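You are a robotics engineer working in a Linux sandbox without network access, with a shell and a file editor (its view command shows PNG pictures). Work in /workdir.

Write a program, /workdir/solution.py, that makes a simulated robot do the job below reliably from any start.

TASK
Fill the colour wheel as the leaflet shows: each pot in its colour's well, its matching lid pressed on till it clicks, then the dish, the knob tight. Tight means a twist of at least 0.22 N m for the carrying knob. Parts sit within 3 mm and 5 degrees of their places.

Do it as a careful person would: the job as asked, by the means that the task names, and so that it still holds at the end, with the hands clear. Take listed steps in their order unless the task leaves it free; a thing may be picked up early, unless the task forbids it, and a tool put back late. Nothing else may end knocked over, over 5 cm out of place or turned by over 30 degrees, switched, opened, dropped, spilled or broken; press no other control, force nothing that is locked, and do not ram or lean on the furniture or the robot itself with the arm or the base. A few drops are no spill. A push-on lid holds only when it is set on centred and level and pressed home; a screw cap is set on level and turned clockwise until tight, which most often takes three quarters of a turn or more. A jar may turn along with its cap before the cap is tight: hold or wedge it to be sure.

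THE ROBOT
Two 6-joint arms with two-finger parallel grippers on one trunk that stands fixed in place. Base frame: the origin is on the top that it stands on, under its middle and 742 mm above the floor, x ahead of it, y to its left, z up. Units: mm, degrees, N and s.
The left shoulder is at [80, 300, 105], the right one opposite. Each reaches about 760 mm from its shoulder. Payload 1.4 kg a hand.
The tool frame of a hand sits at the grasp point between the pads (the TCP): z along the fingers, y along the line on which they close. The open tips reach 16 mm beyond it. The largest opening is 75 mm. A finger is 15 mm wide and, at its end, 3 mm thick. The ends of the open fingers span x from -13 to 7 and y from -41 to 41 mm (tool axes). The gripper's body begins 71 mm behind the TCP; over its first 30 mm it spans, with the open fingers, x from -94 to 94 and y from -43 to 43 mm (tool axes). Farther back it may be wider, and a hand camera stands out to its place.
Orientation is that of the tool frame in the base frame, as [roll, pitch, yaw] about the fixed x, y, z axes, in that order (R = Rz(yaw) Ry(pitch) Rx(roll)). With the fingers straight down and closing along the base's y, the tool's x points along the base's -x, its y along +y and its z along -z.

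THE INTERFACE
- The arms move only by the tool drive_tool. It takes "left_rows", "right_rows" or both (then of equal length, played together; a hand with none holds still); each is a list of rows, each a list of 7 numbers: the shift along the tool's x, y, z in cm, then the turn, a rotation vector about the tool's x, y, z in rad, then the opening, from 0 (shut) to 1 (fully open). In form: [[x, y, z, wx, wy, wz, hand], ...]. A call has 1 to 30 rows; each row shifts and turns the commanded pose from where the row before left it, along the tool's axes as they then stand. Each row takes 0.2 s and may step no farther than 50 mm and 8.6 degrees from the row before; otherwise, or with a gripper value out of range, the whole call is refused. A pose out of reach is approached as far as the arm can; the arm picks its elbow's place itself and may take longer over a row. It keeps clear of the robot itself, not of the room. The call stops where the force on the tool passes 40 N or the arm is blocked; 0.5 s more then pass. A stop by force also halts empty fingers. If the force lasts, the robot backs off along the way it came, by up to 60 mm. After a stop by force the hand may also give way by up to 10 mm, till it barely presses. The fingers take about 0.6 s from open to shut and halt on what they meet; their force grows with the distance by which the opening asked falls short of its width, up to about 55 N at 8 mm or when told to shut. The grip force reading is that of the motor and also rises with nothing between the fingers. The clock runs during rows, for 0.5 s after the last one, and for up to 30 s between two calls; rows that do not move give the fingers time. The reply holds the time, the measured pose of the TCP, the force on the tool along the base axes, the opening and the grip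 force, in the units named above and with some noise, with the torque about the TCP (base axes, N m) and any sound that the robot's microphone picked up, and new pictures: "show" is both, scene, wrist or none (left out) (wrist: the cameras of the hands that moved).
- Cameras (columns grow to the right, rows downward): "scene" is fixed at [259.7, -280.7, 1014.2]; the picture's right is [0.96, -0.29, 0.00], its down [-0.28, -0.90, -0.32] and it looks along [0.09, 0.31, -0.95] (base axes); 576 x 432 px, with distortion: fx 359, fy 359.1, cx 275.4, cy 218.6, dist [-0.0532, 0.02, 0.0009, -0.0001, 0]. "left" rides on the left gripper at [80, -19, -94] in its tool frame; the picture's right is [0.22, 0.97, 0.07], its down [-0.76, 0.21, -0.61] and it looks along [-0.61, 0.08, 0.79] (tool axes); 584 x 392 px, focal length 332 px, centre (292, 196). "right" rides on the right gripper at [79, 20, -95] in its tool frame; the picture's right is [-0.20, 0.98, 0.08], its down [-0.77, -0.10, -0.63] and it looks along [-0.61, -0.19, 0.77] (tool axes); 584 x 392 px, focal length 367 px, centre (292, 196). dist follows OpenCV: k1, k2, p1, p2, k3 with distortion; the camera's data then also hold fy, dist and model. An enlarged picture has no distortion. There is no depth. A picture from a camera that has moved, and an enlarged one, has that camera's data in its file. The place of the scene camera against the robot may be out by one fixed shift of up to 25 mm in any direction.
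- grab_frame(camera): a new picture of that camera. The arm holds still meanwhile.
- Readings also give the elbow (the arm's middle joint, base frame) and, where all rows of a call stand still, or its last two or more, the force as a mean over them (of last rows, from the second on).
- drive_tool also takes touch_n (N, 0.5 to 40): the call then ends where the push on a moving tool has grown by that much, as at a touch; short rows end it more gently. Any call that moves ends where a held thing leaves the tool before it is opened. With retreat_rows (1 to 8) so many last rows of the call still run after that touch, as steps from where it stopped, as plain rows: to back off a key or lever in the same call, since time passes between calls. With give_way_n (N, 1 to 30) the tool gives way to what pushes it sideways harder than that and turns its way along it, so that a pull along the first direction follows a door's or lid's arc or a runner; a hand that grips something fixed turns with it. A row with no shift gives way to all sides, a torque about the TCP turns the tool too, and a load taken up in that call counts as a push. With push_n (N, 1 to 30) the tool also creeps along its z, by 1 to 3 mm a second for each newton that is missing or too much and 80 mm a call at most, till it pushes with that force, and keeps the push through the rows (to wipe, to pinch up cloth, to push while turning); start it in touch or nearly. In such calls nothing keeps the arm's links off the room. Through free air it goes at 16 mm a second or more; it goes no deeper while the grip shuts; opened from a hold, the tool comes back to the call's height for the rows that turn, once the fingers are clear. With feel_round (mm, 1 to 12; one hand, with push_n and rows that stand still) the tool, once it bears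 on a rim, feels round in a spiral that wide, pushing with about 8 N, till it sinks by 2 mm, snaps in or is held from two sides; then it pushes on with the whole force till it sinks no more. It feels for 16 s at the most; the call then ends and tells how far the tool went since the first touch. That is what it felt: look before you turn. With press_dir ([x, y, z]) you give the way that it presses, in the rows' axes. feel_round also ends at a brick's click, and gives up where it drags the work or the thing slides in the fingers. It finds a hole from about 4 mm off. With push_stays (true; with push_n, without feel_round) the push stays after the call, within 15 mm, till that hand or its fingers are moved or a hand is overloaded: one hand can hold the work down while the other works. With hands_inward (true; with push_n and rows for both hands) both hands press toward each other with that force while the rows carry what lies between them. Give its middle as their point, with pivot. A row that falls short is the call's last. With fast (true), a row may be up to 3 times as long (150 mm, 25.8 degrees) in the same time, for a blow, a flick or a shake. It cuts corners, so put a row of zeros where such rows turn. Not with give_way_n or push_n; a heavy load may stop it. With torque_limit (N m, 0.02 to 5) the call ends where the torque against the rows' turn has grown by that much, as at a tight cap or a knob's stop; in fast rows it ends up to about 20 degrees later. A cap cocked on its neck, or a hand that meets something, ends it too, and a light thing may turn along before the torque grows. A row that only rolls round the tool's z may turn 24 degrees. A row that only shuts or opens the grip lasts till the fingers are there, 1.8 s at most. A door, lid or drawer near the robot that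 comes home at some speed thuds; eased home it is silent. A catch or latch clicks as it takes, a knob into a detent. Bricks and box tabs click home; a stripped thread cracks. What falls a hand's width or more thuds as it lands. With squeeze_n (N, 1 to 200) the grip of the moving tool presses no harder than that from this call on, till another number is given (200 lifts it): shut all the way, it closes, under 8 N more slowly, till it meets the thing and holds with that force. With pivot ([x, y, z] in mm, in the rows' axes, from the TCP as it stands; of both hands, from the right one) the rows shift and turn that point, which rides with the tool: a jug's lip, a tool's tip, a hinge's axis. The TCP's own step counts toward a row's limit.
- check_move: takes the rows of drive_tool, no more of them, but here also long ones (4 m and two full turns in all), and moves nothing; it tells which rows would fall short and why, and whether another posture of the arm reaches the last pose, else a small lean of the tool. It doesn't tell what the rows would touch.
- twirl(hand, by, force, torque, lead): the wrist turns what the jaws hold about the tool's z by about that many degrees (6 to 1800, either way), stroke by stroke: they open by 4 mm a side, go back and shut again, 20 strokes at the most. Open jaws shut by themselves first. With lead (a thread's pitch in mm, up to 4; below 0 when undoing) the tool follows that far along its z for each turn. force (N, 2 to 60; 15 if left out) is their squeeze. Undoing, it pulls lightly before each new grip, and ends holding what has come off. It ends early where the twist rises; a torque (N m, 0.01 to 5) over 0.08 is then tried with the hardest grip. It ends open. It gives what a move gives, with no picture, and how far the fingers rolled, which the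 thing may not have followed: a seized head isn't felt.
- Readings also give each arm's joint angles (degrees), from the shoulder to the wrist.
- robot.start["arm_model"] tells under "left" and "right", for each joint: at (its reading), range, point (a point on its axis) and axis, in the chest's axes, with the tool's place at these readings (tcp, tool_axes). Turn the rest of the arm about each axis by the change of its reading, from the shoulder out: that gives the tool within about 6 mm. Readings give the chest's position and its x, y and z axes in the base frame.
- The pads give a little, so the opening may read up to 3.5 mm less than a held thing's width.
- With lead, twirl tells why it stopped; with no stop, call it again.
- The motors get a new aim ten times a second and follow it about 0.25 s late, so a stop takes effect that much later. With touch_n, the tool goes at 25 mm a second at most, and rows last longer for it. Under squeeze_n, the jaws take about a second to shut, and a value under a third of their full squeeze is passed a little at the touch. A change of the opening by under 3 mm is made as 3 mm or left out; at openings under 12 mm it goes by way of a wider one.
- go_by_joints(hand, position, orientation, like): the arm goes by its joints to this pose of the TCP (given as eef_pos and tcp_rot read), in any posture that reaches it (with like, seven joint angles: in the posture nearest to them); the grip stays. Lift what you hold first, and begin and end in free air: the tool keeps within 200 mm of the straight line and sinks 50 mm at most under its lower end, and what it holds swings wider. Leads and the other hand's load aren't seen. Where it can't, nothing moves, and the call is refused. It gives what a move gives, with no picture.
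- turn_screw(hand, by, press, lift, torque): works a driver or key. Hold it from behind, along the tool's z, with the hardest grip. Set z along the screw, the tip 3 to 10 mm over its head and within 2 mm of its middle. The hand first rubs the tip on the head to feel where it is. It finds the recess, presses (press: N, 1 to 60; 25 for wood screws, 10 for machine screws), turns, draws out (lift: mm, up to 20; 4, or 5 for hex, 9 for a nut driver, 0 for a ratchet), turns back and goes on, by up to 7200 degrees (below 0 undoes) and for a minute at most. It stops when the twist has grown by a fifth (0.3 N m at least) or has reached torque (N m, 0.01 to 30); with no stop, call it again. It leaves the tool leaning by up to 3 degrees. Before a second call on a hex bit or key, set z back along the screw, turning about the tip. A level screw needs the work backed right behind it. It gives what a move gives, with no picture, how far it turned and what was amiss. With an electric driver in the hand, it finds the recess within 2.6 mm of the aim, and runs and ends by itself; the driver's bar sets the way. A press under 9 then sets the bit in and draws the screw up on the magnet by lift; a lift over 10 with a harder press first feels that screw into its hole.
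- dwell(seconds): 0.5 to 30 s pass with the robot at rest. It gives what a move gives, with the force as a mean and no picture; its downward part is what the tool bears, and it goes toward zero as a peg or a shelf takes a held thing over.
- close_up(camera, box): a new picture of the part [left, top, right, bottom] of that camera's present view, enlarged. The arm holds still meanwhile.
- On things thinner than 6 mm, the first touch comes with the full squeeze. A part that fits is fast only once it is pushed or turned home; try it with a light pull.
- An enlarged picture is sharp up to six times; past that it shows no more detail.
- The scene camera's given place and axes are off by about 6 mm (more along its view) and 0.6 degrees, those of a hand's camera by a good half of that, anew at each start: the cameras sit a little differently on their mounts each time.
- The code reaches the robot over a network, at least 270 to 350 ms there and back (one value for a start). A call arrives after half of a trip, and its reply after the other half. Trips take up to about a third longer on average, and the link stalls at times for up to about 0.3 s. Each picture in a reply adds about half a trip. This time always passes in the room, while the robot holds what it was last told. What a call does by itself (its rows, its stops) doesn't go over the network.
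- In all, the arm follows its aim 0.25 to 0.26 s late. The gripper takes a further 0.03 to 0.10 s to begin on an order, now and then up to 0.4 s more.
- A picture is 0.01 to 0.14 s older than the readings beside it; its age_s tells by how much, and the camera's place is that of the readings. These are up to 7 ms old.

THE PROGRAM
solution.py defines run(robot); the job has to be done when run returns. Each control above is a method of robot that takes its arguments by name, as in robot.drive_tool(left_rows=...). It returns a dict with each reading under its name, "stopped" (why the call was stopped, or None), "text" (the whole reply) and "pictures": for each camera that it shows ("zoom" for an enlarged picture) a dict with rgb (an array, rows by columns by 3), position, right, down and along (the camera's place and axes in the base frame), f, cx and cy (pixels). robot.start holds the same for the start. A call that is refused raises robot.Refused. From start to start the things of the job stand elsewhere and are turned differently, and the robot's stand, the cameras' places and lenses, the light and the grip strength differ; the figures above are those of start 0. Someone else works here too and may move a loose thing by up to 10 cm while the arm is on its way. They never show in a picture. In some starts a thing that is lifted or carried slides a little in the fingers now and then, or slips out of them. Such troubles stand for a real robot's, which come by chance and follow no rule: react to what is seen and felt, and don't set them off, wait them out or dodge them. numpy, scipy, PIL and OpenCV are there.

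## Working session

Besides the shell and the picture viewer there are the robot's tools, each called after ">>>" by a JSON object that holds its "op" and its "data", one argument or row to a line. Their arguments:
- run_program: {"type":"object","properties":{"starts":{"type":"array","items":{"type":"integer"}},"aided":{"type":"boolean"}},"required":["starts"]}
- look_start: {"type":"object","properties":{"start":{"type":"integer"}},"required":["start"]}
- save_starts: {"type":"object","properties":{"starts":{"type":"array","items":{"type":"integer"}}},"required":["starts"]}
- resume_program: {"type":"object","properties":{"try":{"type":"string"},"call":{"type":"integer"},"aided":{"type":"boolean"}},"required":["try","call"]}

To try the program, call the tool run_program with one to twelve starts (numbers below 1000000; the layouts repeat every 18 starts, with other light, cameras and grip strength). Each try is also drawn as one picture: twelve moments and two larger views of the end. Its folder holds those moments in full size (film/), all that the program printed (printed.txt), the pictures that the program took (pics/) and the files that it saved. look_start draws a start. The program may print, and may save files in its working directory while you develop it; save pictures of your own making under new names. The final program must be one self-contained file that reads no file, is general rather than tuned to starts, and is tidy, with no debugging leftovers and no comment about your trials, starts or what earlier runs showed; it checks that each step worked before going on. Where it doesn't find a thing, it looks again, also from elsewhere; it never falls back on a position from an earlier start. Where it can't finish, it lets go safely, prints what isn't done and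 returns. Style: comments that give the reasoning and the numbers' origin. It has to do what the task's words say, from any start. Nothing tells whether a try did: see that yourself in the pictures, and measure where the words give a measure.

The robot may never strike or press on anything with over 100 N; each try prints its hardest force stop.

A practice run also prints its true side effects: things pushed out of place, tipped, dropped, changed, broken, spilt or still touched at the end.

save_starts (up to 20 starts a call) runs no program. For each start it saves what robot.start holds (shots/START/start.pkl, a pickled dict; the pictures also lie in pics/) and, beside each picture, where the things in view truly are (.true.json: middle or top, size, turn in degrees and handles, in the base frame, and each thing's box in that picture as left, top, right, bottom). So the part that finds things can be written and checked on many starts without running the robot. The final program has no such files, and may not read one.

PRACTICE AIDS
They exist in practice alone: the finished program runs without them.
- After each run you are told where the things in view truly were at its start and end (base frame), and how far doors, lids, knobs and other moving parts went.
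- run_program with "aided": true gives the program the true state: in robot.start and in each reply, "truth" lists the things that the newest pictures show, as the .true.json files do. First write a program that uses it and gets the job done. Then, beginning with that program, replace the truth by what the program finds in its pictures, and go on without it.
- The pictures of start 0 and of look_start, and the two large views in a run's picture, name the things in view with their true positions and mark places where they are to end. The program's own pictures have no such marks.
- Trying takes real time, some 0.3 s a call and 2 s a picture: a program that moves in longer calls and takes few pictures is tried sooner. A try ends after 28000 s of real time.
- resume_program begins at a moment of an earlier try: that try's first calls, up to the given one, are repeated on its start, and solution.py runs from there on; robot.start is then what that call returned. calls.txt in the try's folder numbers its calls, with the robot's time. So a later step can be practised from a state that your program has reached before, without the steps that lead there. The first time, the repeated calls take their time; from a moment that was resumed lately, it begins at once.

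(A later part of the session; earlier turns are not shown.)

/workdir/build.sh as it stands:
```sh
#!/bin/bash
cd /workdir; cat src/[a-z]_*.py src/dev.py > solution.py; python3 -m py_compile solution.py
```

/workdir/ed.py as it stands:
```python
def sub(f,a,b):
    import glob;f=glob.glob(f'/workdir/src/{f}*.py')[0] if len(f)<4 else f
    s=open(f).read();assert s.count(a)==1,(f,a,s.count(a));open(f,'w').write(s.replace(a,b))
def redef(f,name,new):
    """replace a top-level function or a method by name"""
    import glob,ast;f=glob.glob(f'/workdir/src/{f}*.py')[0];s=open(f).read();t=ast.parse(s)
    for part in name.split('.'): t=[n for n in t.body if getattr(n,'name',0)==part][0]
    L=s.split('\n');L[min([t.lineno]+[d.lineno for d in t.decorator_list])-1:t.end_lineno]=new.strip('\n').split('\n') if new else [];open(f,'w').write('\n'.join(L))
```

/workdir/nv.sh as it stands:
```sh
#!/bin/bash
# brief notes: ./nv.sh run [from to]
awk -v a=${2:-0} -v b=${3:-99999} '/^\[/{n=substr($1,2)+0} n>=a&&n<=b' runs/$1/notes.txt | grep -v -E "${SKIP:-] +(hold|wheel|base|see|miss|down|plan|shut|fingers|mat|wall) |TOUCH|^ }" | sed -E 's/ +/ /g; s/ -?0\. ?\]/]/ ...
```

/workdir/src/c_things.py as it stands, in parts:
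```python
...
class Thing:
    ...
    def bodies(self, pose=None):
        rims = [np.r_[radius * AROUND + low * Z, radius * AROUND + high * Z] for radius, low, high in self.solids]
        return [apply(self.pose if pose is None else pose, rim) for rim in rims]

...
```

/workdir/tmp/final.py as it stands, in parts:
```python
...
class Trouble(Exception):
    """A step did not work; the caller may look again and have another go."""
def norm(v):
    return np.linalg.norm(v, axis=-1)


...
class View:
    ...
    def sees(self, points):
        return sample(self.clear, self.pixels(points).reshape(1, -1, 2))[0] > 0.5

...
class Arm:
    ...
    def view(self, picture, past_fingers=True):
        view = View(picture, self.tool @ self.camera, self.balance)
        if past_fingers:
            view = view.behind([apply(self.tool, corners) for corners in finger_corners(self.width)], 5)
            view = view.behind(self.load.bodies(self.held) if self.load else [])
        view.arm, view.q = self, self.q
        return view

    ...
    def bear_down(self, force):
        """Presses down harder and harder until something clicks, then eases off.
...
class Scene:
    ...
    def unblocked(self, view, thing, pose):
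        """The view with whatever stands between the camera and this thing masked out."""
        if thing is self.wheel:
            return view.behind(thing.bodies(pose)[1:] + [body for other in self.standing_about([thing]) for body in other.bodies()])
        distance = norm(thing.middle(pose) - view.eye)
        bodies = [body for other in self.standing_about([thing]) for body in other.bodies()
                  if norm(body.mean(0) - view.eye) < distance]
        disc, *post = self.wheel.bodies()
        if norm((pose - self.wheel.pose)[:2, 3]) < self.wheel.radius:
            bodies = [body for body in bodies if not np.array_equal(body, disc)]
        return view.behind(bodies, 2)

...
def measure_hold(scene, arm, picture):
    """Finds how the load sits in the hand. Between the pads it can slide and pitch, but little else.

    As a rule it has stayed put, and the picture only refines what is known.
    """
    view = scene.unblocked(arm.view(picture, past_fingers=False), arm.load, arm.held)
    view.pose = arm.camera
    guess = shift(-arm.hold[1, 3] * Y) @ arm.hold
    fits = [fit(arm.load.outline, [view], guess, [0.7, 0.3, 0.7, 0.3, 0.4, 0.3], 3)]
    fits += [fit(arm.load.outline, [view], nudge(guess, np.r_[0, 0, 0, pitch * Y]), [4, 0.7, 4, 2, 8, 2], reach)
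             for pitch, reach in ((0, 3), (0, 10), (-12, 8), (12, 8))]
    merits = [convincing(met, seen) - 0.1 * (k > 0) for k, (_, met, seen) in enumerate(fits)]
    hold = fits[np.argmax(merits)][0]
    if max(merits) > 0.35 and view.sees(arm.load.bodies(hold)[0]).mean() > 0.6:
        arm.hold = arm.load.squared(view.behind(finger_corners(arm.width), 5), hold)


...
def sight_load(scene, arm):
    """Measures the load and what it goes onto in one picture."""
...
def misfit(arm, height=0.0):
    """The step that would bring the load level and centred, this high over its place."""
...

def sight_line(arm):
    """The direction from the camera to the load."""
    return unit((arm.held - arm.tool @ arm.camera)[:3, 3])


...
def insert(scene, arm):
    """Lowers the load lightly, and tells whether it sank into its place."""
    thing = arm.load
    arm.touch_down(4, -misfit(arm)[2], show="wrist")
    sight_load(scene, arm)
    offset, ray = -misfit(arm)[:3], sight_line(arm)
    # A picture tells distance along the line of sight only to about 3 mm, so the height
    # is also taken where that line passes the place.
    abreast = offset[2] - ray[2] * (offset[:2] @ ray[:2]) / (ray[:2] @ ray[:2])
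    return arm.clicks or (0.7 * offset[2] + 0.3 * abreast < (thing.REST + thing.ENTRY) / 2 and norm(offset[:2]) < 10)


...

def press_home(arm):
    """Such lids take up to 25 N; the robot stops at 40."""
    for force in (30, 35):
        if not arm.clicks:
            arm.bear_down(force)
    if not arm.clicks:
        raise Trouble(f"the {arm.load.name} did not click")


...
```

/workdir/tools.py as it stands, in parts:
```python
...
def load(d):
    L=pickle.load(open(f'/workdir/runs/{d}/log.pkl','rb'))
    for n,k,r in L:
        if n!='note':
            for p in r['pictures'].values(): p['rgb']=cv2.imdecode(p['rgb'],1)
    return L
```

```bash
cd /workdir && SKIP='] +(see|plan|fingers|mat|wall|wheel) ' ./nv.sh 047_start189 390 428; echo; SKIP='] +(see|plan|fingers|mat|wall|wheel) ' ./nv.sh 047_start195 280 305
```

```text
[390 986s] hold [-0.1 0. 0.2 0.1 0.] 0 [0.59, 0.47, 0.5, 0.49, 0.5]
[390 986s] levelled [ 1. 1.3 -4.9 0.1 1.4]
[391 988s] hold [-0.1 0. 0.1 0.1 0.1] 0 [0.59, 0.52, 0.52, 0.55, 0.52]
[392 989s] hold [-0.1 0. 0.2 0.1 0.1] 0 [0.56, 0.52, 0.52, 0.53, 0.5]
[393 991s] hold [ 0.1 -0.1 -0.1 0. 0.] 0 [0.6, 0.46, 0.46, 0.46, 0.46]
[393 991s] poised 0 [ 2.8 -0.3 5.7 -0.4 1.4] [ 1. -0.4]
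[394 994s] hold [-0.6 0.2 0.8 2.2 0.1 -0.3] 1 [0.51, 0.52, 0.52, 0.52, 0.52]
[394 994s] peck [ 4.3 0.3 3.7 -2. 1.6] seen 8.45 [ 0.7 -0.3 4.3]
[395 997s] hold [ 0.6 -0.2 -0.8 -0. -0.3] 0 [0.6, 0.56, 0.55, 0.53, 0.55]
[396 999s] hold [ 0.1 0. 0.1 0. -0.] 0 [0.47, 0.4, 0.4, 0.4, 0.4]
[396 999s] poised 0 [-0.2 0.5 6.5 -1.9 2.8] [-0.5 0.]
[397 1003s] hold [-0.1 0. -0.7 0.1 -0.2] 0 [0.37, 0.3, 0.31, 0.33, 0.24]
[397 1003s] peck [-3.4 1.2 5.6 -1.5 3.1] seen 1.5 [-0.1 0.6 3.5]
[398 1005s] bear [-3.2 2. 2.8] [ 0. 0.3 0.5 -0.7 0.1 0.5] [ 1.5 -1.2 0.1 -0.2 -0.3 -0.6]
[399 1007s] bear [ 1.8 -1.1 9.6] [-0. 0.7 0.6 2.6 0.1 0.6] [-1.7 1.1 -1.4 0.2 0.6 -0.6]
[400 1009s] bear [ 0.4 -0.1 12.7] [ 0. 1. 0.3 -0.4 0. 0.6] [-0.7 0.3 -5.1 0.1 0.5 -0.6]
[401 1010s] bear [-0.6 1.5 16.8] [ 0. 0.8 1. -2.5 0.1 0.6] [-0.9 0.2 -7.2 0.4 1. -0.6]
[402 1012s] bear [-0.7 1. 22.7] [ 0.1 1.2 1. -2.1 0.8 0.5] [-1.9 1.3 -9.3 0.8 1.3 -0.6]
[403 1014s] bear [ 0.5 -0.8 25.2] [ 0.1 1.5 0.7 -1.4 1. 0.3] [ -2.6 2.3 -11.7 0.9 1.4 -0.5]
[404 1016s] bear [-0.9 0.1 24.8] [ 0.1 1.4 0.9 -3.1 0.6 0.4] [ -2.7 1.8 -13.3 1. 1.6 -0.6]
[405 1018s] eased [ 0.7 -0.6 -5.2] [-0.2 0.1 -3.2 0.1 0.2 -0.6]
[406 1020s] bear [-4.9 3. 2.6] [ 0. 0.5 0.3 -0.6 0. 0.5] [ 1.9 -1.3 -0.1 -0.3 -0.4 -0.6]
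[407 1022s] bear [ 2.3 -1.4 9. ] [0. 1.1 0.2 4.8 0. 0.5] [-3.6 1.5 -1.2 0.3 0.7 -0.6]
[408 1024s] bear [-0.3 0.6 15.9] [ 0. 0.9 1. 0. -0.1 0.5] [-1.5 0.3 -2.7 0.3 0.7 -0.5]
[409 1026s] bear [-0.3 0.2 23.4] [ 0. 1.4 1.1 -0.4 0.2 0.4] [-1.5 0.6 -3.6 0.3 0.7 -0.5]
[410 1028s] bear [-1.1 0.9 27. ] [ 0. 1.7 1.3 -1.5 0.1 0.4] [-2.7 1.1 -5.5 0.5 1.2 -0.4]
[411 1029s] bear [ 0.8 0.1 29.7] [ 0.1 1.9 1.4 -0.9 0.2 0.4] [-3.6 1. -7.4 0.7 1.4 -0.5]
[412 1031s] bear [ 0.6 -0. 31.4] [ 0.1 1.6 1.7 -2.6 0.6 0.4] [-3.5 1.3 -9.7 0.9 1.7 -0.5]
[413 1033s] eased [ 3.6 -2.5 2.6] [ 0.9 -0.2 1. -0.4 -0.2 -0.4]
[413 1033s] TROUBLE the blue lid did not click
[414 1036s] put blue lid final [-32. 30. 79. 62. -1. 5.]
[416 1040s] hold [ -1.8 -0.2 -2.9 1.3 -27.1 0.2] 3 [0.37, 0.27, 0.36, 0.4, 0.31]
[416 1040s] base [ 0.8 -0.2 -0.5 -0.5 -0.9] 0.73
[416 1040s] TROUBLE a pose is out of reach
[416 1040s] put blue lid [-139.3 312.7] [ 4. 29. 99. 68. 5. -9.]
[419 1051s] set down [-0.7 1.4 7.3] [ 1.8 -0.2 5. ]
[424 1061s] take blue lid left [ 12. 4. 122. 43. -3. 3.] pitch 8.12 lean 0.0 tilt 1.98
[426 1065s] down [1. 0.5 1.3 0.2 0.3 0.2]
[428 1068s] shut 40.0 41.35

[280 725s] hold [ 1.1 -0.3 0.5 0.2 10.3 -0.3] 3 [0.38, 0.33, 0.21, 0.39, 0.33]
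[280 725s] peck [ 2. -0.1 3.9 -2.2 10.9] seen 4.45 [-2.1 -1.5 4.2]
[281 727s] bear [3.1 2.4 6.8] [ 0.1 0.7 0.4 5.7 -0.2 -0.5] [-1.1 -0.4 -0.8 -0.1 0.3 0.6]
[282 729s] bear [-0.8 -0.4 10.4] [ 0.1 1. 0.8 7.4 0.8 -0.8] [-2.8 0.3 -3.9 -0.2 0.9 0.9]
[283 731s] bear [ 4.8 2.8 16.8] [ 0.1 1.9 0.3 14.9 1.1 -0.8] [-5.9 -1.7 -8.5 -0.5 1.6 0.8]
[284 733s] bear [ 2.2 1.2 18.1] [ 0.1 1.8 0.9 14.8 1.9 -1. ] [ -6.5 -0.8 -14.2 -0.8 2.2 0.9]
[285 734s] bear [ 0.4 -0.3 23.4] [ 0.1 2.2 1.4 17.8 2.2 -1.2] [ -7.5 -1.2 -16.6 -1. 2.7 1.1]
[286 736s] bear [ 2.2 1.3 29.3] [ 0.1 2.6 1.6 21.4 2.2 -1.1] [ -8.2 -2.1 -18.3 -1.2 2.9 1. ]
[287 738s] bear [-1.1 -1.1 28.6] [ 0.1 2.3 2.2 18.4 2.3 -1.2] [ -7.9 -1.1 -18.2 -1.2 3.1 1.1]
[288 741s] eased [2.5 1.2 0.9] [ 0.5 0.2 1. 0.3 -0.2 0.6]
[289 742s] bear [-0.9 0.3 4. ] [ 0.1 0.8 0.3 6.4 -0.1 -0.6] [-1.7 -0.3 -1.3 -0.2 0.4 0.8]
[290 744s] bear [ 1.5 1.9 10.9] [ 0.1 1.3 0.6 12.9 0.7 -0.7] [-5. -1.4 -5.9 -0.6 1.4 0.8]
[291 746s] bear [ 4.4 2.5 16.7] [ 0.1 2. 0.7 16.6 1.9 -1.2] [-7.7 -0.8 -8.3 -0.7 1.9 1.2]
[292 748s] bear [ 1.6 0.6 18.5] [ 0. 1.8 1.5 16.5 2.6 -1.3] [ -8.6 -1. -14.5 -1.2 2.8 1.2]
[293 750s] bear [ 3.9 3. 25.7] [ 0.1 2.4 1.6 20.7 2.8 -1.4] [ -9.6 -1.9 -16.6 -1.3 3.1 1.2]
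[294 752s] bear [ 1. 0.1 29.7] [ 0.1 2.9 1.9 20.8 3.9 -1.6] [-10.2 -1. -18.2 -1.3 3.3 1.3]
[295 754s] > stops so far: 1, the hardest at 41 N | the force on the tool passed its limit at 41 N (the readings are from after the stop)
[295 754s] TROUBLE the orange lid did not click
[296 756s] > stops so far: 1, the hardest at 41 N
[296 756s] put orange lid final [32. 30. 92. 6. 7. 7.]
[297 760s] > stops so far: 1, the hardest at 41 N
[298 761s] > stops so far: 1, the hardest at 41 N
[298 761s] hold [-1.5 0.1 -1.6 0.1 0.1 -0.1] 0 [0.58, 0.55, 0.55, 0.55, 0.41]
[298 761s] base [ 0.4 0.6 -0.6 0.4 0.5] 0.72
[299 763s] > stops so far: 1, the hardest at 41 N
[299 763s] hold [-0.1 -0. -1. 0.6 -1.9 -0.9] 3 [0.56, 0.5, 0.48, 0.59, 0.44]
[299 763s] levelled [-3.2 2.2 5.6 -0. -2.3]
[300 766s] > stops so far: 1, the hardest at 41 N
[300 766s] hold [-0. -0. 0.1 0. -0.1] 0 [0.68, 0.58, 0.58, 0.58, 0.37]
[301 768s] > stops so far: 1, the hardest at 41 N
[301 768s] hold [ 0. 0. 0. 0. -0.1] 0 [0.7, 0.57, 0.55, 0.55, 0.48]
[302 770s] > stops so far: 1, the hardest at 41 N
[302 770s] hold [-0. 0. 0. -0. 0.] 0 [0.65, 0.55, 0.55, 0.55, 0.52]
[302 770s] poised 0 [ 1.6 0.4 3.9 -0.9 -1.7] [1. 0.5]
[303 773s] > stops so far: 1, the hardest at 41 N
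[303 773s] hold [-0.1 0. -0.1 0. -0.2] 0 [0.61, 0.49, 0.49, 0.49, 0.52]
[303 773s] peck [ 2.6 1.9 7.9 -1. -2.5] seen 8.08 [-2.7 -1.8 4.4]
[304 775s] > stops so far: 1, the hardest at 41 N
[304 775s] hold [-0.1 0. -0.1 -0. 0.2] 0 [0.65, 0.56, 0.55, 0.56, 0.44]
[305 777s] > stops so far: 1, the hardest at 41 N
[305 777s] hold [-0. -0.1 0.1 -0. 0.1] 0 [0.65, 0.53, 0.53, 0.53, 0.39]
```

```bash
cd /workdir && grep -n "take dish" runs/047_start188/notes.txt; SKIP='] +(see|plan|fingers|mat|wall) ' ./nv.sh 047_start188 440 470 | head -50; SKIP='] +(see|plan|fingers|mat|wall|hold) ' ./nv.sh 047_start188 470 620 | grep -E "peck|wheel|check|aside|TROU|put"; ./py tmp/s64.py dish 047 044 045 | tail -30
```

```text
573:[458 1159s]  take dish right [ -9. 17. 108. 20. 0. 1.] pitch 34.34 lean 0.0 tilt 0.38
[440 1114s] hold [ 0.1 -0. -0. 0. 0.1] 0 [0.72, 0.62, 0.62, 0.62, 0.62]
[440 1114s] wheel [ 0.4 -1.4 1.8 1.4 -0.2 1. ] 0.53
[441 1116s] hold [-0. 0. 0.1 -0.1 0.1 0.1] 0 [0.71, 0.62, 0.62, 0.62, 0.62]
[441 1116s] wheel [ 0.9 0.7 1.9 0.5 -0.4 -2.3] 0.6
[442 1118s] hold [ 0. -0. -0.2 0.1 -0.1 -0.1] 0 [0.72, 0.62, 0.62, 0.62, 0.62]
[442 1118s] wheel [-1. -1.6 1.2 1.1 -0.2 1.7] 0.5
[442 1118s] poised 0 [ 4.8 -0.5 7.2 -0.4 0.1] [1.1 0.2]
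[443 1121s] hold [-0.1 -0.1 0.2 0. -0.1] 0 [0.65, 0.55, 0.57, 0.55, 0.57]
[443 1121s] wheel [ 1.2 2.5 -0.4 0.5 -0.5 -2. ] 0.68
[443 1121s] peck [ 4.6 -1.5 7.6 0.3 -0.7] seen 8.92 [0.3 0.6 3.9]
[444 1124s] hold [-0.1 0.1 0. -0. 0.2] 0 [0.68, 0.59, 0.61, 0.61, 0.61]
[444 1124s] wheel [-0.5 -1.6 0. 0.9 -0.4 1.6] 0.55
[445 1126s] hold [-0.1 -0.1 0.1 -0. 0.] 0 [0.74, 0.64, 0.64, 0.64, 0.64]
[445 1126s] wheel [-1.8 2.7 0.7 0.5 -0.3 -0.6] 0.46
[446 1128s] hold [ 0.1 0. -0.1 0. 0.] 0 [0.69, 0.61, 0.61, 0.61, 0.59]
[446 1128s] wheel [ 0.1 0.4 0.8 0.4 -0.2 -0.3] 0.49
[446 1128s] poised 0 [-1.2 0.5 5.3 -0.3 1.1] [-0.4 0.6]
[447 1131s] hold [ 0. 0.1 -0. -0.1 0.1 0.1] 0 [0.74, 0.64, 0.64, 0.64, 0.64]
[447 1131s] wheel [ 1.4 0.7 0.1 0.2 -0.3 -0.7] 0.73
[447 1131s] peck [-2.2 0. 2.5 -0.1 0.8] seen 1.83 [-0.5 -0.6 3.5]
[448 1134s] bear [1.6 1.5 5.8] [ 0.1 0.7 0.3 5.4 0.3 -0.6] [-1.7 -0.1 -1.3 -0.2 0.5 0.8]
[449 1136s] > heard: snap
[449 1136s] bear [ 0. -0.6 10.4] [ 0. 1.1 0.8 8.7 1.6 -0.8] [-3.5 -0.8 -4.8 -0.6 1.1 0.9]
[450 1138s] eased [1.9 2.3 3.1] [-0.7 0.6 0.2 0.2 -0. 0.7]
[454 1145s] wheel [-0. -1.3 -0.6 0.9 -1. 1. ] 0.71
[454 1145s] check pink lid [-0.3 -0.1 0.2 -0.3 0.2] 0.74 0.08
[456 1151s] wheel [ 0.8 -1.8 0.7 0. 0.1 -1. ] 0.52
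[456 1151s] check red lid [-0.3 0.1 -0.1 -1.7 -1.8] 0.56 0.27
[456 1151s] check orange lid [ 0.2 0.1 -0.1 -0.3 -0.4] 0.49 0.18
[456 1151s] check yellow lid [ 0.7 -0.7 -0.6 2.9 2.2] 0.62 0.25
[456 1151s] check green lid [ 0.8 -0.5 0.3 0.8 0.2] 0.37 0.91
[456 1151s] check teal lid [ 0.7 -0.1 -1.1 0.8 -1.6 0.1] 0.51 0.43
[456 1151s] check blue lid [ 1.1 -0.3 -1.6 1.9 1.3 0.1] 0.53 0.3
[456 1151s] check purple lid [ 1.6 0.1 -0.4 0.1 0.8] 0.43 1.03
[456 1151s] check pink lid [ 0.3 -0.9 -0.6 0.8 1.5] 0.54 0.82
[458 1159s] take dish right [ -9. 17. 108. 20. 0. 1.] pitch 34.34 lean 0.0 tilt 0.38
[460 1163s] down [-1.9 -1.8 1. -0. -0. 0.2]
[463 1168s] shut 30.8 31.19
[465 1171s] hold [ 0.2 0.8 -0.3 0.2 0.2 -0.1] 0 [0.74, 0.64, 0.64, 0.64, 0.15]
[465 1171s] put dish final [31. 32. 72. 43. -6. -9.]
[467 1177s] aside [ -90. -155.9] 0.17 12.91
[468 1183s] hold [ 0.1 0. -0.1 -0. -0.] 0 [0.68, 0.58, 0.58, 0.21, 0.11]
[468 1183s] wheel [-1.5 -3.9 3.3 0.6 0.3 0.1] 0.73
[469 1189s] hold [-0. 0. 0. -0. -0.] 0 [0.62, 0.52, 0.52, 0.27, 0.1]
[470 1191s] hold [ 0. -0. -0. 0. 0.] 0 [0.68, 0.58, 0.58, 0.15, 0.11]
[470 1191s] levelled [-3.4 -3.3 -5.5 -0.9 1.4 -0.3]
[473 1201s] peck [ 3.7 0.4 29.1 0. 0.2] seen 31.09 [-1.9 -1.2 2.8]
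[476 1211s] peck [-1.8 -1. 28.9 -0.3 1.4] seen 27.86 [-0.9 -0.7 3.1]
[480 1223s] peck [ 2. -1. 29.5 0.2 0.1] seen 30.66 [-0.4 -0.2 2.8]
[483 1234s] peck [ 0.3 0.8 28.9 -0. 0.7] seen 29.05 [-1.1 -1. 3.2]
[486 1244s] peck [-2.3 -0.5 29.1 -0.2 1. ] seen 27.81 [-1.2 -0.7 3.2]
[490 1256s] peck [ 1.9 -1. 30.3 -0.3 0.5] seen 31.37 [1.6 1.5 2.9]
[494 1268s] peck [-1.5 2.4 28.8 -0.4 0.8] seen 28.01 [-1.6 -1.2 3.2]
[499 1282s] peck [-1.8 -3.3 29.6 -0.8 2.2] seen 28.49 [-1.2 -0.5 2.6]
[505 1298s] peck [ 1.9 0.5 30. -0.2 0.5] seen 31.13 [0.2 0.2 2.2]
[510 1312s] peck [-4.8 1. 29.7 -0.5 1.5] seen 26.9 [-0.6 -0.6 2.3]
[516 1327s] peck [ 5.3 -2.2 29.9 0.1 0.1] seen 32.86 [-1. -0.2 2.4]
[519 1338s] peck [-0.6 2.6 29.2 -0.4 1.5] seen 28.87 [-0.9 -0.8 3.4]
[523 1350s] peck [-2.1 -2.4 30.5 -0.1 0.7] seen 29.33 [1.7 1.6 3. ]
[526 1360s] peck [ 3.2 -0.6 29.3 -0.2 0.6] seen 31.08 [-1.6 -0.6 3.3]
[530 1373s] peck [-3. 2.6 30. -0.6 2.1] seen 28.16 [0.3 0.2 2.4]
[533 1384s] peck [-1. -3.2 29.7 -0.6 2. ] seen 29.12 [-1.9 -0.4 2.9]
[538 1397s] peck [ 6.3 2.7 29.6 -0. -0.4] seen 32.99 [-1.9 -1. 2.5]
[542 1409s] peck [-5.8 -0.1 31.4 -0.9 2.2] seen 27.82 [1.1 0.7 2.5]
[546 1421s] peck [ 5.4 -3.2 28.9 0.1 -0.7] seen 31.81 [-1.7 -0.5 3. ]
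[549 1432s] peck [-4. 3.3 29.5 -0.5 1.1] seen 27.22 [ 0.2 -0.2 3.1]
[554 1446s] peck [-3.4 -3.1 29.5 -0.7 1.5] seen 27.51 [-0.5 -0. 2.8]
[560 1462s] peck [ 4.7 0.9 29.9 -0.3 0.6] seen 32.62 [-1.6 -1.1 2.1]
[564 1474s] peck [-4.2 3.1 29.3 -0.8 1.9] seen 26.7 [-0.6 -0.6 3. ]
[569 1488s] peck [ 4.5 -3.7 28.8 -0.1] seen 31.31 [-1.5 -0.8 2.9]
[574 1502s] peck [ 6.9 5.6 29.1 -0. -0.1] seen 33.0 [-2. -1.2 3.1]
[579 1516s] peck [-7.1 -2.2 30.4 -0.8 2.4] seen 26.0 [0.8 0.5 2.7]
[583 1529s] peck [ 7.4 -0.6 29.8 0.1 -0.4] seen 33.84 [-0.8 -0.2 2.1]
[587 1542s] peck [-5.2 4.1 29.1 -0.5 1.5] seen 25.99 [-0.3 -0.4 2.9]
[588 1544s] TROUBLE the dish did not go in
[589 1546s] put dish final [31. 32. 71. 45. -4. -8.]
[591 1549s] aside [ -46.6 -173.9] 0.12 15.86
[592 1555s] wheel [ 4.5 8.8 1.5 -0.2 -1. -1.2] 0.6
[596 1572s] peck [ 3.2 0.6 30.6 0. 0.1] seen 32.29 [-1.5 -0.6 3. ]
[602 1588s] peck [-2.9 -2.6 0.2 -0.7 1.4] seen -1.45 [-2.4 -1.4 1.7]
[606 1595s] wheel [-2.5 -1.9 0.3 0.3 0.] 0.68
[606 1595s] check dish [-0.1 -0.1 -0. 0.1 -0.1] 0.56 0.13
[608 1602s] wheel [ 0.3 -2.9 0.6 0.1 0.3 0.7] 0.69
[608 1602s] check dish [-0. -0.1 -0. 0.1 -0.3] 0.62 0.07
[616 1639s] put knob final [30. 25. 80. 35. 1. 1.]
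[618 1652s] wheel [-2.4 4.9 0.2 0.2 0.1] 0.72
[619 1655s] wheel [ 1.4 -0.6 1.4 0.3 -0.1] 0.64
[620 1657s] wheel [ 1.6 -2.3 0.6 0.2 0.] 0.64
180 524 dis r p50 [33 77 19] n 2 in [-1.8 -0.2 -2.2 -2.5] from [-1.6  0.5]
181 445 dis r p26 [28 75 52] n 1 in [-0.9 -0.4  0.2 -0.4] from [-0.5 -0. ]
186 483 dis r p18 [23 81 57] n 1 in [-1.1  2.5  0.8 -0.1] from [-0.1 -0.1]
188 458 dis r p34 [32 71 45] n 30 in [-2.9 -2.6  0.2 -1.4] from [-1.5 -1.3] drift [ 1.2 -0.1] [2.1 0.7] rim z 28.8 31.4
189 507 dis r p34 [33 71 42] n 2 in [-0.2 -1.9 -0.2 -0.3] from [-2.5 -1. ]
195 462 dis r p42 [31 76 31] n 2 in [ 0.5 -0.8 -1.3 -1.3] from [-1.9 -1.7]
184 480 dis r p34 [34 68 44] n 28 in [ 3.6 -0.3 29.4 31.5] from [ 3.4 -0.4] drift [1.3 0.4] [1.3 0.5] rim z 27.5 30.0
184 614 dis r p33 [35 67 45] n 11 in [ 1.6 -2.9 -0.8  0.1] from [-0.1 -3.1] drift [1.3 0.3] [1.1 0.6] rim z 28.8 30.2
185 524 dis r p33 [30 74 45] n 3 in [-0.2 -1.1 -0.2 -0.3] from [ 0.2 -1.3] drift [ 0.8 -0.4] [1.6 1.1] rim z 15.6 29.3
187 466 dis r p42 [36 70 33] n 6 in [ 2.3 -2.6 -3.2 -2.6] from [ 1.4 -1.2] drift [4.7 2.2] [3.  2.3] rim z 7.6 29.4
192 556 dis r p42 [36 71 34] n 11 in [-0.9 -0.2 -1.3 -1.4] from [ 0.6 -2.4] drift [3.8 0.1] [2.3 0.4] rim z 27.7 30.7
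182 634 dis r p17 [28 74 60] n 3 in [-1.7 -0.8  1.  -0.5] from [ 0.3 -0.9] drift [-0.7 -1.2] [1.5 0.8] rim z 30.4 31.0
183 614 dis r p42 [39 63 38] n 4 in [-3.2  1.2  1.4  0.7] from [-1.7  1.2] drift [3.3 0.2] [4. 1.] rim z 32.8 33.3
```

```bash
cd /workdir && ./py - <<'EOF'
from ed import *
redef('h_','press_home','''
def press_home(scene, arm):
    """Such lids take up to 25 N; the robot stops at 40. One that has tipped is not pressed again."""
    for force in (30, 35):
        if not arm.clicks:
            arm.bear_down(force)
        if arm.clicks:
            return
        sight_load(scene, arm)
        if askew(arm):
            break
    raise Trouble(f"the {arm.load.name} did not click")
''')
sub('i_','press_home(arm)','press_home(scene, arm)')
sub('h_','''def sight_line(arm):''','''def askew(arm):
    """Whether the load has tipped in the fingers, as it does when one side of it bears on a rim."""
    return norm(misfit(arm)[3:5]) > 6


def sight_line(arm):''')
sub('h_','''    return arm.clicks or (0.7 * offset[2] + 0.3 * abreast < (thing.REST + thing.ENTRY) / 2 and norm(offset[:2]) < 10)''',
'''    sunk = 0.7 * offset[2] + 0.3 * abreast < (thing.REST + thing.ENTRY) / 2
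    return arm.clicks or (sunk and norm(offset[:2]) < 10 and not askew(arm))''')
sub('h_','''    if max(merits) > 0.35 and view.sees(arm.load.bodies(hold)[0]).mean() > 0.6:''',
'''    plain = view.sees(arm.load.bodies(hold)[0]).mean() > 0.6 or max(merits) > merits[0] + 0.25
    if plain and max(merits) > 0.35:''')
sub('e_','disc, *post = self.wheel.bodies()','disc = self.wheel.bodies()[0]')
EOF
# how often were pecks judged "in" with tilt>6 and yet fine?
for f in runs/04[4-7]_*/notes.txt; do grep -E " peck | take | check |TROUBLE" $f | awk -v f=$f '/ take /{t=$4" "$5} / peck /{l=$0; gsub(/[\[\]]/," ",l); n=split(l,a," "); if (sqrt(a[7]^2+a[8]^2)>4.5) print f,t,$0}'; done | cut -c1-140
```

```text
runs/044_start192/notes.txt dish right [578 1444s]   peck [-0.6 -1. 27.7 -0.4 11.6] seen 27.48 [-1.8 -2.4 3. ]
runs/045_start182/notes.txt teal lid [461 1189s]   peck [ -0.1 -0.4 4.6 7.7 -16.1] seen 4.43 [-0.6 1.8 3.4]
runs/045_start182/notes.txt teal lid [465 1198s]   peck [ 1.4 0.2 3. -11.3 -0.5] seen 13.52 [-0.9 -0.7 3.3]
runs/045_start183/notes.txt red lid [283 767s]   peck [0.6 0.1 5.9 0.8 8.3] seen 6.15 [-1.8 0.4 4.4]
runs/045_start183/notes.txt dish right [635 1631s]   peck [ 0.5 1. 32.8 -0.1 7.5] seen 32.97 [0.5 0. 1.8]
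runs/047_start195/notes.txt orange lid [280 725s]   peck [ 2. -0.1 3.9 -2.2 10.9] seen 4.45 [-2.1 -1.5 4.2]
runs/047_start195/notes.txt dish right [479 1175s]   peck [ 6.4 0.8 30. 0.1 9.5] seen 32.02 [-0.5 -0.4 1.9]
```

```bash
cd /workdir && ./build.sh
```

```text
(no output)
```

>>> {"op": "run_program", "data": {
  "starts": [190,191,193,194,196,197,200,203]
}}

```text
start 190: the program ran to its end; ended at 1816 s after 672 calls; force stops 0; side effects: none; picture: runs/048_start190/film.png
truly, at the start (base frame, mm): red paint pot middle [331.0, 268.0, 22.0], turned -77.0 degrees; orange paint pot middle [310.0, 305.0, 22.0], turned -178.0 degrees; yellow paint pot middle [592.0, 368.0, 22.0], turned 160.0 degrees; green paint pot middle [636.0, -65.0, 22.0], turned -78.0 degrees; teal paint pot middle [604.0, 297.0, 22.0], turned 24.0 degrees; blue paint pot middle [581.0, 436.0, 22.0], turned 62.0 degrees; purple paint pot middle [368.0, 451.0, 22.0], turned 110.0 degrees; pink paint pot middle [539.0, 365.0, 22.0], turned -172.0 degrees; mixing dish middle [589.0, -218.0, 16.0], turned -138.0 degrees; red pot lid middle [475.0, -73.0, 11.0], turned -83.0 degrees; orange pot lid middle [342.0, -80.0, 11.0], turned -40.0 degrees; yellow pot lid middle [334.0, -149.0, 11.0], turned -30.0 degrees; green pot lid middle [314.0, -295.0, 7.0], turned 4.0 degrees; teal pot lid middle [388.0, -318.0, 11.0], turned -162.0 degrees; blue pot lid middle [325.0, 131.0, 11.0], turned 147.0 degrees; purple pot lid middle [325.0, 43.0, 11.0], turned 125.0 degrees
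truly, at the end (base frame, mm): yellow paint pot middle [497.0, -8.0, 38.0], turned 129.0 degrees; green paint pot middle [440.0, 13.0, 38.0], turned -68.0 degrees; teal paint pot middle [414.0, 68.0, 38.0], turned -16.0 degrees; blue paint pot middle [433.0, 124.0, 38.0], turned 21.0 degrees; purple paint pot middle [488.0, 149.0, 38.0], turned 0.0 degrees; mixing dish middle [492.0, 71.0, 82.0], turned -132.0 degrees; orange pot lid middle [551.0, 18.0, 55.0], turned -56.0 degrees; yellow pot lid middle [497.0, -8.0, 55.0], turned -30.0 degrees; green pot lid middle [440.0, 13.0, 55.0], turned 75.0 degrees; teal pot lid middle [414.0, 68.0, 55.0], turned -112.0 degrees; blue pot lid middle [433.0, 124.0, 55.0], turned 145.0 degrees; purple pot lid middle [488.0, 149.0, 55.0], turned 155.0 degrees; pink pot lid middle [546.0, 129.0, 55.0], turned 93.0 degrees; carrying knob middle [492.0, 71.0, 107.0], turned -115.0 degrees
Trying again, as the orange pot slipped out.
Trying again, as the orange lid is not where it was.
The colour wheel is filled and its knob is tight.

start 191: the program ran to its end; ended at 1659 s after 620 calls; force stops 0; side effects: none; picture: runs/048_start191/film.png
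truly, at the start (base frame, mm): red paint pot middle [679.0, 169.0, 22.0], turned 169.0 degrees; orange paint pot middle [496.0, 52.0, 22.0], turned -101.0 degrees; yellow paint pot middle [558.0, 149.0, 22.0], turned -159.0 degrees; green paint pot middle [323.0, 149.0, 11.0], turned 158.0 degrees; teal paint pot middle [581.0, 194.0, 22.0], turned 94.0 degrees; blue paint pot middle [403.0, 147.0, 22.0], turned 87.0 degrees; purple paint pot middle [426.0, -275.0, 22.0], turned -130.0 degrees; pink paint pot middle [415.0, 231.0, 22.0], turned -79.0 degrees; mixing dish middle [495.0, -441.0, 16.0], turned -26.0 degrees; red pot lid middle [289.0, -228.0, 11.0], turned 99.0 degrees; orange pot lid middle [213.0, -425.0, 6.0], turned -31.0 degrees; yellow pot lid middle [360.0, -417.0, 11.0], turned 31.0 degrees; green pot lid middle [314.0, -344.0, 11.0], turned -27.0 degrees; teal pot lid middle [233.0, -308.0, 7.0], turned -93.0 degrees; blue pot lid middle [364.0, -223.0, 11.0], turned -157.0 degrees; carrying knob middle [354.0, 75.0, 18.0], turned -175.0 degrees
truly, at the end (base frame, mm): red paint pot middle [545.0, -115.0, 37.0], turned 159.0 degrees; orange paint pot middle [511.0, -163.0, 37.0], turned -120.0 degrees; yellow paint pot middle [452.0, -174.0, 37.0], turned 141.0 degrees; green paint pot middle [402.0, -140.0, 37.0], turned 128.0 degrees; teal paint pot middle [393.0, -81.0, 37.0], turned 43.0 degrees; mixing dish middle [468.0, -98.0, 81.0], turned 33.0 degrees; red pot lid middle [545.0, -115.0, 55.0], turned 120.0 degrees; orange pot lid middle [511.0, -163.0, 55.0], turned 144.0 degrees; yellow pot lid middle [452.0, -174.0, 55.0], turned 70.0 degrees; green pot lid middle [402.0, -140.0, 55.0], turned 10.0 degrees; teal pot lid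 middle [393.0, -81.0, 55.0], turned 80.0 degrees; blue pot lid middle [427.0, -32.0, 55.0], turned -137.0 degrees; purple pot lid middle [486.0, -23.0, 55.0], turned -170.0 degrees; pink pot lid middle [535.0, -56.0, 55.0], turned -140.0 degrees; carrying knob middle [469.0, -98.0, 106.0], turned 165.0 degrees
The colour wheel is filled and its knob is tight.

start 193: the program ran to its end; ended at 2452 s after 909 calls; force stops 0; side effects: none; picture: runs/048_start193/film.png
truly, at the start (base frame, mm): red paint pot middle [451.0, 278.0, 23.0], turned -74.0 degrees; orange paint pot middle [670.0, 132.0, 23.0], turned -10.0 degrees; yellow paint pot middle [661.0, 20.0, 23.0], turned 56.0 degrees; green paint pot middle [564.0, 316.0, 23.0], turned -15.0 degrees; teal paint pot middle [420.0, 321.0, 23.0], turned 123.0 degrees; blue paint pot middle [329.0, -18.0, 23.0], turned 78.0 degrees; purple paint pot middle [644.0, 239.0, 23.0], turned -62.0 degrees; pink paint pot middle [329.0, 124.0, 11.0], turned 153.0 degrees; mixing dish middle [511.0, -316.0, 16.0], turned 52.0 degrees; red pot lid middle [307.0, -236.0, 10.0], turned 55.0 degrees; orange pot lid middle [411.0, 172.0, 10.0], turned 46.0 degrees; yellow pot lid middle [323.0, -422.0, 6.0], turned 74.0 degrees; green pot lid middle [329.0, 46.0, 7.0], turned -61.0 degrees; teal pot lid middle [279.0, -398.0, 10.0], turned 29.0 degrees; blue pot lid middle [365.0, -378.0, 10.0], turned 176.0 degrees; purple pot lid middle [408.0, -242.0, 10.0], turned 163.0 degrees
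truly, at the end (base frame, mm): red paint pot middle [582.0, -72.0, 39.0], turned -74.0 degrees; orange paint pot middle [547.0, -124.0, 39.0], turned -31.0 degrees; yellow paint pot middle [485.0, -135.0, 39.0], turned 56.0 degrees; green paint pot middle [433.0, -99.0, 39.0], turned -138.0 degrees; teal paint pot middle [420.0, -38.0, 39.0], turned 83.0 degrees; blue paint pot middle [457.0, 15.0, 39.0], turned 68.0 degrees; purple paint pot middle [519.0, 26.0, 39.0], turned -72.0 degrees; pink paint pot middle [571.0, -10.0, 39.0], turned 144.0 degrees; mixing dish middle [502.0, -55.0, 85.0], turned 72.0 degrees; red pot lid middle [582.0, -72.0, 57.0], turned 35.0 degrees; orange pot lid middle [547.0, -124.0, 57.0], turned 25.0 degrees; yellow pot lid middle [485.0, -135.0, 57.0], turned 160.0 degrees; green pot lid middle [433.0, -99.0, 57.0], turned -167.0 degrees; teal pot lid middle [420.0, -38.0, 57.0], turned 89.0 degrees; blue pot lid middle [457.0, 15.0, 57.0], turned -134.0 degrees; purple pot lid middle [519.0, 26.0, 57.0], turned -178.0 degrees
Trying again, as the dish did not go in.
Trying again, as the dish did not go in.
The colour wheel is filled and its knob is tight.

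start 194: the program ran to its end; ended at 1718 s after 668 calls; force stops 0; side effects: none; picture: runs/048_start194/film.png
truly, at the start (base frame, mm): red paint pot middle [267.0, 316.0, 18.0], turned -71.0 degrees; orange paint pot middle [259.0, 207.0, 18.0], turned -114.0 degrees; yellow paint pot middle [581.0, 317.0, 24.0], turned -17.0 degrees; green paint pot middle [474.0, 376.0, 24.0], turned -119.0 degrees; teal paint pot middle [320.0, 189.0, 24.0], turned -17.0 degrees; blue paint pot middle [526.0, -172.0, 24.0], turned 178.0 degrees; purple paint pot middle [468.0, 167.0, 24.0], turned -179.0 degrees; pink paint pot middle [350.0, 399.0, 24.0], turned -169.0 degrees; mixing dish middle [534.0, -302.0, 17.0], turned 62.0 degrees; red pot lid middle [445.0, -191.0, 12.0], turned -60.0 degrees; orange pot lid middle [374.0, -264.0, 12.0], turned 113.0 degrees; green pot lid middle [277.0, -30.0, 12.0], turned -83.0 degrees; teal pot lid middle [326.0, -310.0, 12.0], turned -9.0 degrees; blue pot lid middle [261.0, -121.0, 9.0], turned 112.0 degrees; purple pot lid middle [266.0, 141.0, 8.0], turned 99.0 degrees; pink pot lid middle [268.0, -346.0, 12.0], turned -82.0 degrees
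truly, at the end (base frame, mm): yellow paint pot middle [451.0, -60.0, 39.0], turned -57.0 degrees; green paint pot middle [397.0, -36.0, 39.0], turned -160.0 degrees; teal paint pot middle [375.0, 20.0, 39.0], turned -37.0 degrees; blue paint pot middle [401.0, 73.0, 39.0], turned -131.0 degrees; purple paint pot middle [456.0, 94.0, 39.0], turned -148.0 degrees; mixing dish middle [453.0, 17.0, 83.0], turned 81.0 degrees; orange pot lid middle [507.0, -39.0, 56.0], turned 134.0 degrees; yellow pot lid middle [451.0, -60.0, 56.0], turned -139.0 degrees; green pot lid middle [397.0, -36.0, 56.0], turned -114.0 degrees; teal pot lid middle [375.0, 20.0, 56.0], turned 31.0 degrees; blue pot lid middle [401.0, 73.0, 56.0], turned -114.0 degrees; purple pot lid middle [456.0, 94.0, 56.0], turned -30.0 degrees; pink pot lid middle [510.0, 70.0, 56.0], turned -62.0 degrees; carrying knob middle [453.0, 17.0, 107.0], turned 165.0 degrees
Trying again, as a pose is out of reach.
Trying again, as a pose is out of reach.
The colour wheel is filled and its knob is tight.

start 196: the program ran to its end; ended at 1619 s after 624 calls; force stops 0; side effects: none; picture: runs/048_start196/film.png
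truly, at the start (base frame, mm): red paint pot middle [247.0, 283.0, 14.0], turned -59.0 degrees; yellow paint pot middle [603.0, 271.0, 25.0], turned -173.0 degrees; green paint pot middle [240.0, 355.0, 19.0], turned 97.0 degrees; teal paint pot middle [365.0, 291.0, 25.0], turned 61.0 degrees; blue paint pot middle [347.0, 370.0, 25.0], turned 163.0 degrees; purple paint pot middle [303.0, 152.0, 25.0], turned 57.0 degrees; pink paint pot middle [437.0, 399.0, 25.0], turned 62.0 degrees; mixing dish middle [568.0, -267.0, 19.0], turned 18.0 degrees; red pot lid middle [346.0, -261.0, 13.0], turned 171.0 degrees; orange pot lid middle [407.0, -338.0, 13.0], turned 16.0 degrees; green pot lid middle [311.0, 58.0, 13.0], turned -36.0 degrees; teal pot lid middle [464.0, -220.0, 13.0], turned -103.0 degrees; blue pot lid middle [477.0, -319.0, 13.0], turned -171.0 degrees; purple pot lid middle [343.0, -100.0, 13.0], turned 5.0 degrees; pink pot lid middle [399.0, -117.0, 13.0], turned 129.0 degrees; carrying knob middle [428.0, 181.0, 21.0], turned -157.0 degrees
truly, at the end (base frame, mm): orange paint pot middle [535.0, -9.0, 41.0], turned 33.0 degrees; yellow paint pot middle [480.0, -38.0, 41.0], turned 157.0 degrees; green paint pot middle [422.0, -21.0, 41.0], turned -4.0 degrees; teal paint pot middle [392.0, 33.0, 41.0], turned 21.0 degrees; mixing dish middle [471.0, 41.0, 86.0], turned 47.0 degrees; red pot lid middle [551.0, 49.0, 59.0], turned 170.0 degrees; orange pot lid middle [535.0, -9.0, 59.0], turned 55.0 degrees; yellow pot lid middle [480.0, -38.0, 59.0], turned -131.0 degrees; green pot lid middle [422.0, -21.0, 59.0], turned -97.0 degrees; teal pot lid middle [392.0, 33.0, 59.0], turned -73.0 degrees; blue pot lid middle [409.0, 92.0,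 59.0], turned -123.0 degrees; purple pot lid middle [463.0, 121.0, 59.0], turned 15.0 degrees; pink pot lid middle [523.0, 103.0, 59.0], turned 129.0 degrees; carrying knob middle [472.0, 42.0, 112.0], turned 92.0 degrees
The colour wheel is filled and its knob is tight.

start 197: the program ran to its end; ended at 1578 s after 601 calls; force stops 0; side effects: none; picture: runs/048_start197/film.png
truly, at the start (base frame, mm): red paint pot middle [603.0, 131.0, 28.0], turned 55.0 degrees; orange paint pot middle [497.0, 412.0, 28.0], turned -110.0 degrees; yellow paint pot middle [549.0, 302.0, 28.0], turned -37.0 degrees; green paint pot middle [584.0, -15.0, 28.0], turned 102.0 degrees; teal paint pot middle [293.0, 228.0, 28.0], turned -107.0 degrees; blue paint pot middle [313.0, 310.0, 28.0], turned -125.0 degrees; purple paint pot middle [229.0, 464.0, 16.0], turned -131.0 degrees; pink paint pot middle [480.0, 266.0, 28.0], turned 95.0 degrees; mixing dish middle [623.0, -186.0, 21.0], turned 129.0 degrees; red pot lid middle [413.0, -182.0, 16.0], turned 144.0 degrees; orange pot lid middle [366.0, -251.0, 16.0], turned -16.0 degrees; yellow pot lid middle [478.0, -130.0, 16.0], turned 1.0 degrees; green pot lid middle [374.0, -115.0, 16.0], turned 165.0 degrees; teal pot lid middle [277.0, 64.0, 16.0], turned 46.0 degrees; blue pot lid middle [309.0, 13.0, 16.0], turned -99.0 degrees; purple pot lid middle [352.0, -187.0, 16.0], turned 147.0 degrees
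truly, at the end (base frame, mm): orange paint pot middle [515.0, 61.0, 43.0], turned -140.0 degrees; yellow paint pot middle [465.0, 26.0, 43.0], turned -48.0 degrees; green paint pot middle [405.0, 36.0, 43.0], turned 113.0 degrees; teal paint pot middle [369.0, 86.0, 43.0], turned -129.0 degrees; blue paint pot middle [378.0, 147.0, 43.0], turned -165.0 degrees; purple paint pot middle [429.0, 182.0, 43.0], turned 118.0 degrees; pink paint pot middle [489.0, 172.0, 43.0], turned 46.0 degrees; mixing dish middle [446.0, 104.0, 89.0], turned 158.0 degrees; red pot lid middle [525.0, 121.0, 62.0], turned 143.0 degrees; orange pot lid middle [515.0, 61.0, 62.0], turned 30.0 degrees; yellow pot lid middle [465.0, 26.0, 62.0], turned 1.0 degrees; green pot lid middle [405.0, 36.0, 62.0], turned 174.0 degrees; teal pot lid middle [369.0, 86.0, 62.0], turned 96.0 degrees; blue pot lid middle [378.0, 147.0, 62.0], turned -28.0 degrees; purple pot lid middle [429.0, 182.0, 62.0], turned -172.0 degrees; pink pot lid middle [489.0, 172.0, 62.0], turned -33.0 degrees
Trying again, as the orange lid is not where it was.
The colour wheel is filled and its knob is tight.

start 200: the program ran to its end; ended at 1575 s after 605 calls; force stops 0; side effects: none; picture: runs/048_start200/film.png
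truly, at the start (base frame, mm): red paint pot middle [329.0, -125.0, 24.0], turned 126.0 degrees; orange paint pot middle [200.0, 229.0, 24.0], turned 165.0 degrees; yellow paint pot middle [232.0, 375.0, 24.0], turned 127.0 degrees; green paint pot middle [247.0, 289.0, 24.0], turned 129.0 degrees; teal paint pot middle [333.0, 168.0, 24.0], turned 124.0 degrees; blue paint pot middle [425.0, 349.0, 24.0], turned 99.0 degrees; purple paint pot middle [318.0, 372.0, 24.0], turned 26.0 degrees; pink paint pot middle [498.0, 228.0, 24.0], turned 80.0 degrees; mixing dish middle [395.0, -319.0, 18.0], turned -166.0 degrees; red pot lid middle [248.0, -287.0, 12.0], turned -42.0 degrees; orange pot lid middle [493.0, -120.0, 12.0], turned 112.0 degrees; yellow pot lid middle [180.0, 1.0, 12.0], turned -178.0 degrees; green pot lid middle [189.0, -92.0, 12.0], turned 14.0 degrees; teal pot lid middle [138.0, -225.0, 7.0], turned 84.0 degrees; purple pot lid middle [159.0, 114.0, 6.0], turned -65.0 degrees; pink pot lid middle [258.0, -180.0, 12.0], turned 18.0 degrees
truly, at the end (base frame, mm): red paint pot middle [431.0, 12.0, 39.0], turned 136.0 degrees; teal paint pot middle [275.0, 22.0, 39.0], turned 64.0 degrees; blue paint pot middle [301.0, 77.0, 39.0], turned 48.0 degrees; purple paint pot middle [358.0, 96.0, 39.0], turned 19.0 degrees; pink paint pot middle [412.0, 69.0, 39.0], turned 102.0 degrees; mixing dish middle [353.0, 17.0, 83.0], turned -142.0 degrees; red pot lid middle [431.0, 12.0, 57.0], turned 27.0 degrees; orange pot lid middle [405.0, -41.0, 57.0], turned 172.0 degrees; yellow pot lid middle [348.0, -60.0, 57.0], turned 132.0 degrees; green pot lid middle [294.0, -33.0, 57.0], turned -7.0 degrees; teal pot lid middle [275.0, 22.0, 57.0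], turned 173.0 degrees; blue pot lid middle [301.0, 77.0, 57.0], turned 67.0 degrees; purple pot lid middle [358.0, 96.0, 57.0], turned 47.0 degrees; pink pot lid middle [412.0, 69.0, 57.0], turned 49.0 degrees; carrying knob middle [353.0, 17.0, 108.0], turned 165.0 degrees
The colour wheel is filled and its knob is tight.

start 203: the program ran to its end; ended at 1634 s after 628 calls; force stops 0; side effects: none; picture: runs/048_start203/film.png
truly, at the start (base frame, mm): red paint pot middle [343.0, 375.0, 29.0], turned 134.0 degrees; orange paint pot middle [230.0, -54.0, 18.0], turned -92.0 degrees; yellow paint pot middle [366.0, 308.0, 29.0], turned -131.0 degrees; green paint pot middle [491.0, 314.0, 29.0], turned 58.0 degrees; teal paint pot middle [493.0, 370.0, 29.0], turned 17.0 degrees; blue paint pot middle [628.0, 262.0, 29.0], turned 101.0 degrees; purple paint pot middle [278.0, 167.0, 29.0], turned 43.0 degrees; pink paint pot middle [401.0, 205.0, 29.0], turned -167.0 degrees; mixing dish middle [465.0, -192.0, 22.0], turned 126.0 degrees; red pot lid middle [356.0, -188.0, 17.0], turned 172.0 degrees; orange pot lid middle [279.0, -375.0, 13.0], turned -169.0 degrees; yellow pot lid middle [286.0, -252.0, 17.0], turned -20.0 degrees; green pot lid middle [344.0, -257.0, 17.0], turned 37.0 degrees; blue pot lid middle [527.0, -336.0, 17.0], turned -38.0 degrees; purple pot lid middle [445.0, -301.0, 17.0], turned -9.0 degrees; pink pot lid middle [301.0, -184.0, 17.0], turned -149.0 degrees
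truly, at the end (base frame, mm): orange paint pot middle [504.0, -46.0, 44.0], turned 144.0 degrees; yellow paint pot middle [447.0, -65.0, 44.0], turned 178.0 degrees; green paint pot middle [393.0, -41.0, 44.0], turned -23.0 degrees; teal paint pot middle [373.0, 15.0, 44.0], turned -22.0 degrees; blue paint pot middle [398.0, 69.0, 44.0], turned 73.0 degrees; purple paint pot middle [455.0, 90.0, 44.0], turned 42.0 degrees; mixing dish middle [452.0, 12.0, 88.0], turned 124.0 degrees; orange pot lid middle [504.0, -46.0, 61.0], turned -66.0 degrees; yellow pot lid middle [447.0, -65.0, 61.0], turned 1.0 degrees; green pot lid middle [393.0, -41.0, 61.0], turned 87.0 degrees; teal pot lid middle [373.0, 15.0, 61.0], turned -170.0 degrees; blue pot lid middle [398.0, 69.0, 61.0], turned 12.0 degrees; purple pot lid middle [455.0, 90.0, 61.0], turned 2.0 degrees; pink pot lid middle [509.0, 64.0, 61.0], turned -127.0 degrees; carrying knob middle [451.0, 12.0, 112.0], turned 138.0 degrees
The colour wheel is filled and its knob is tight.
```

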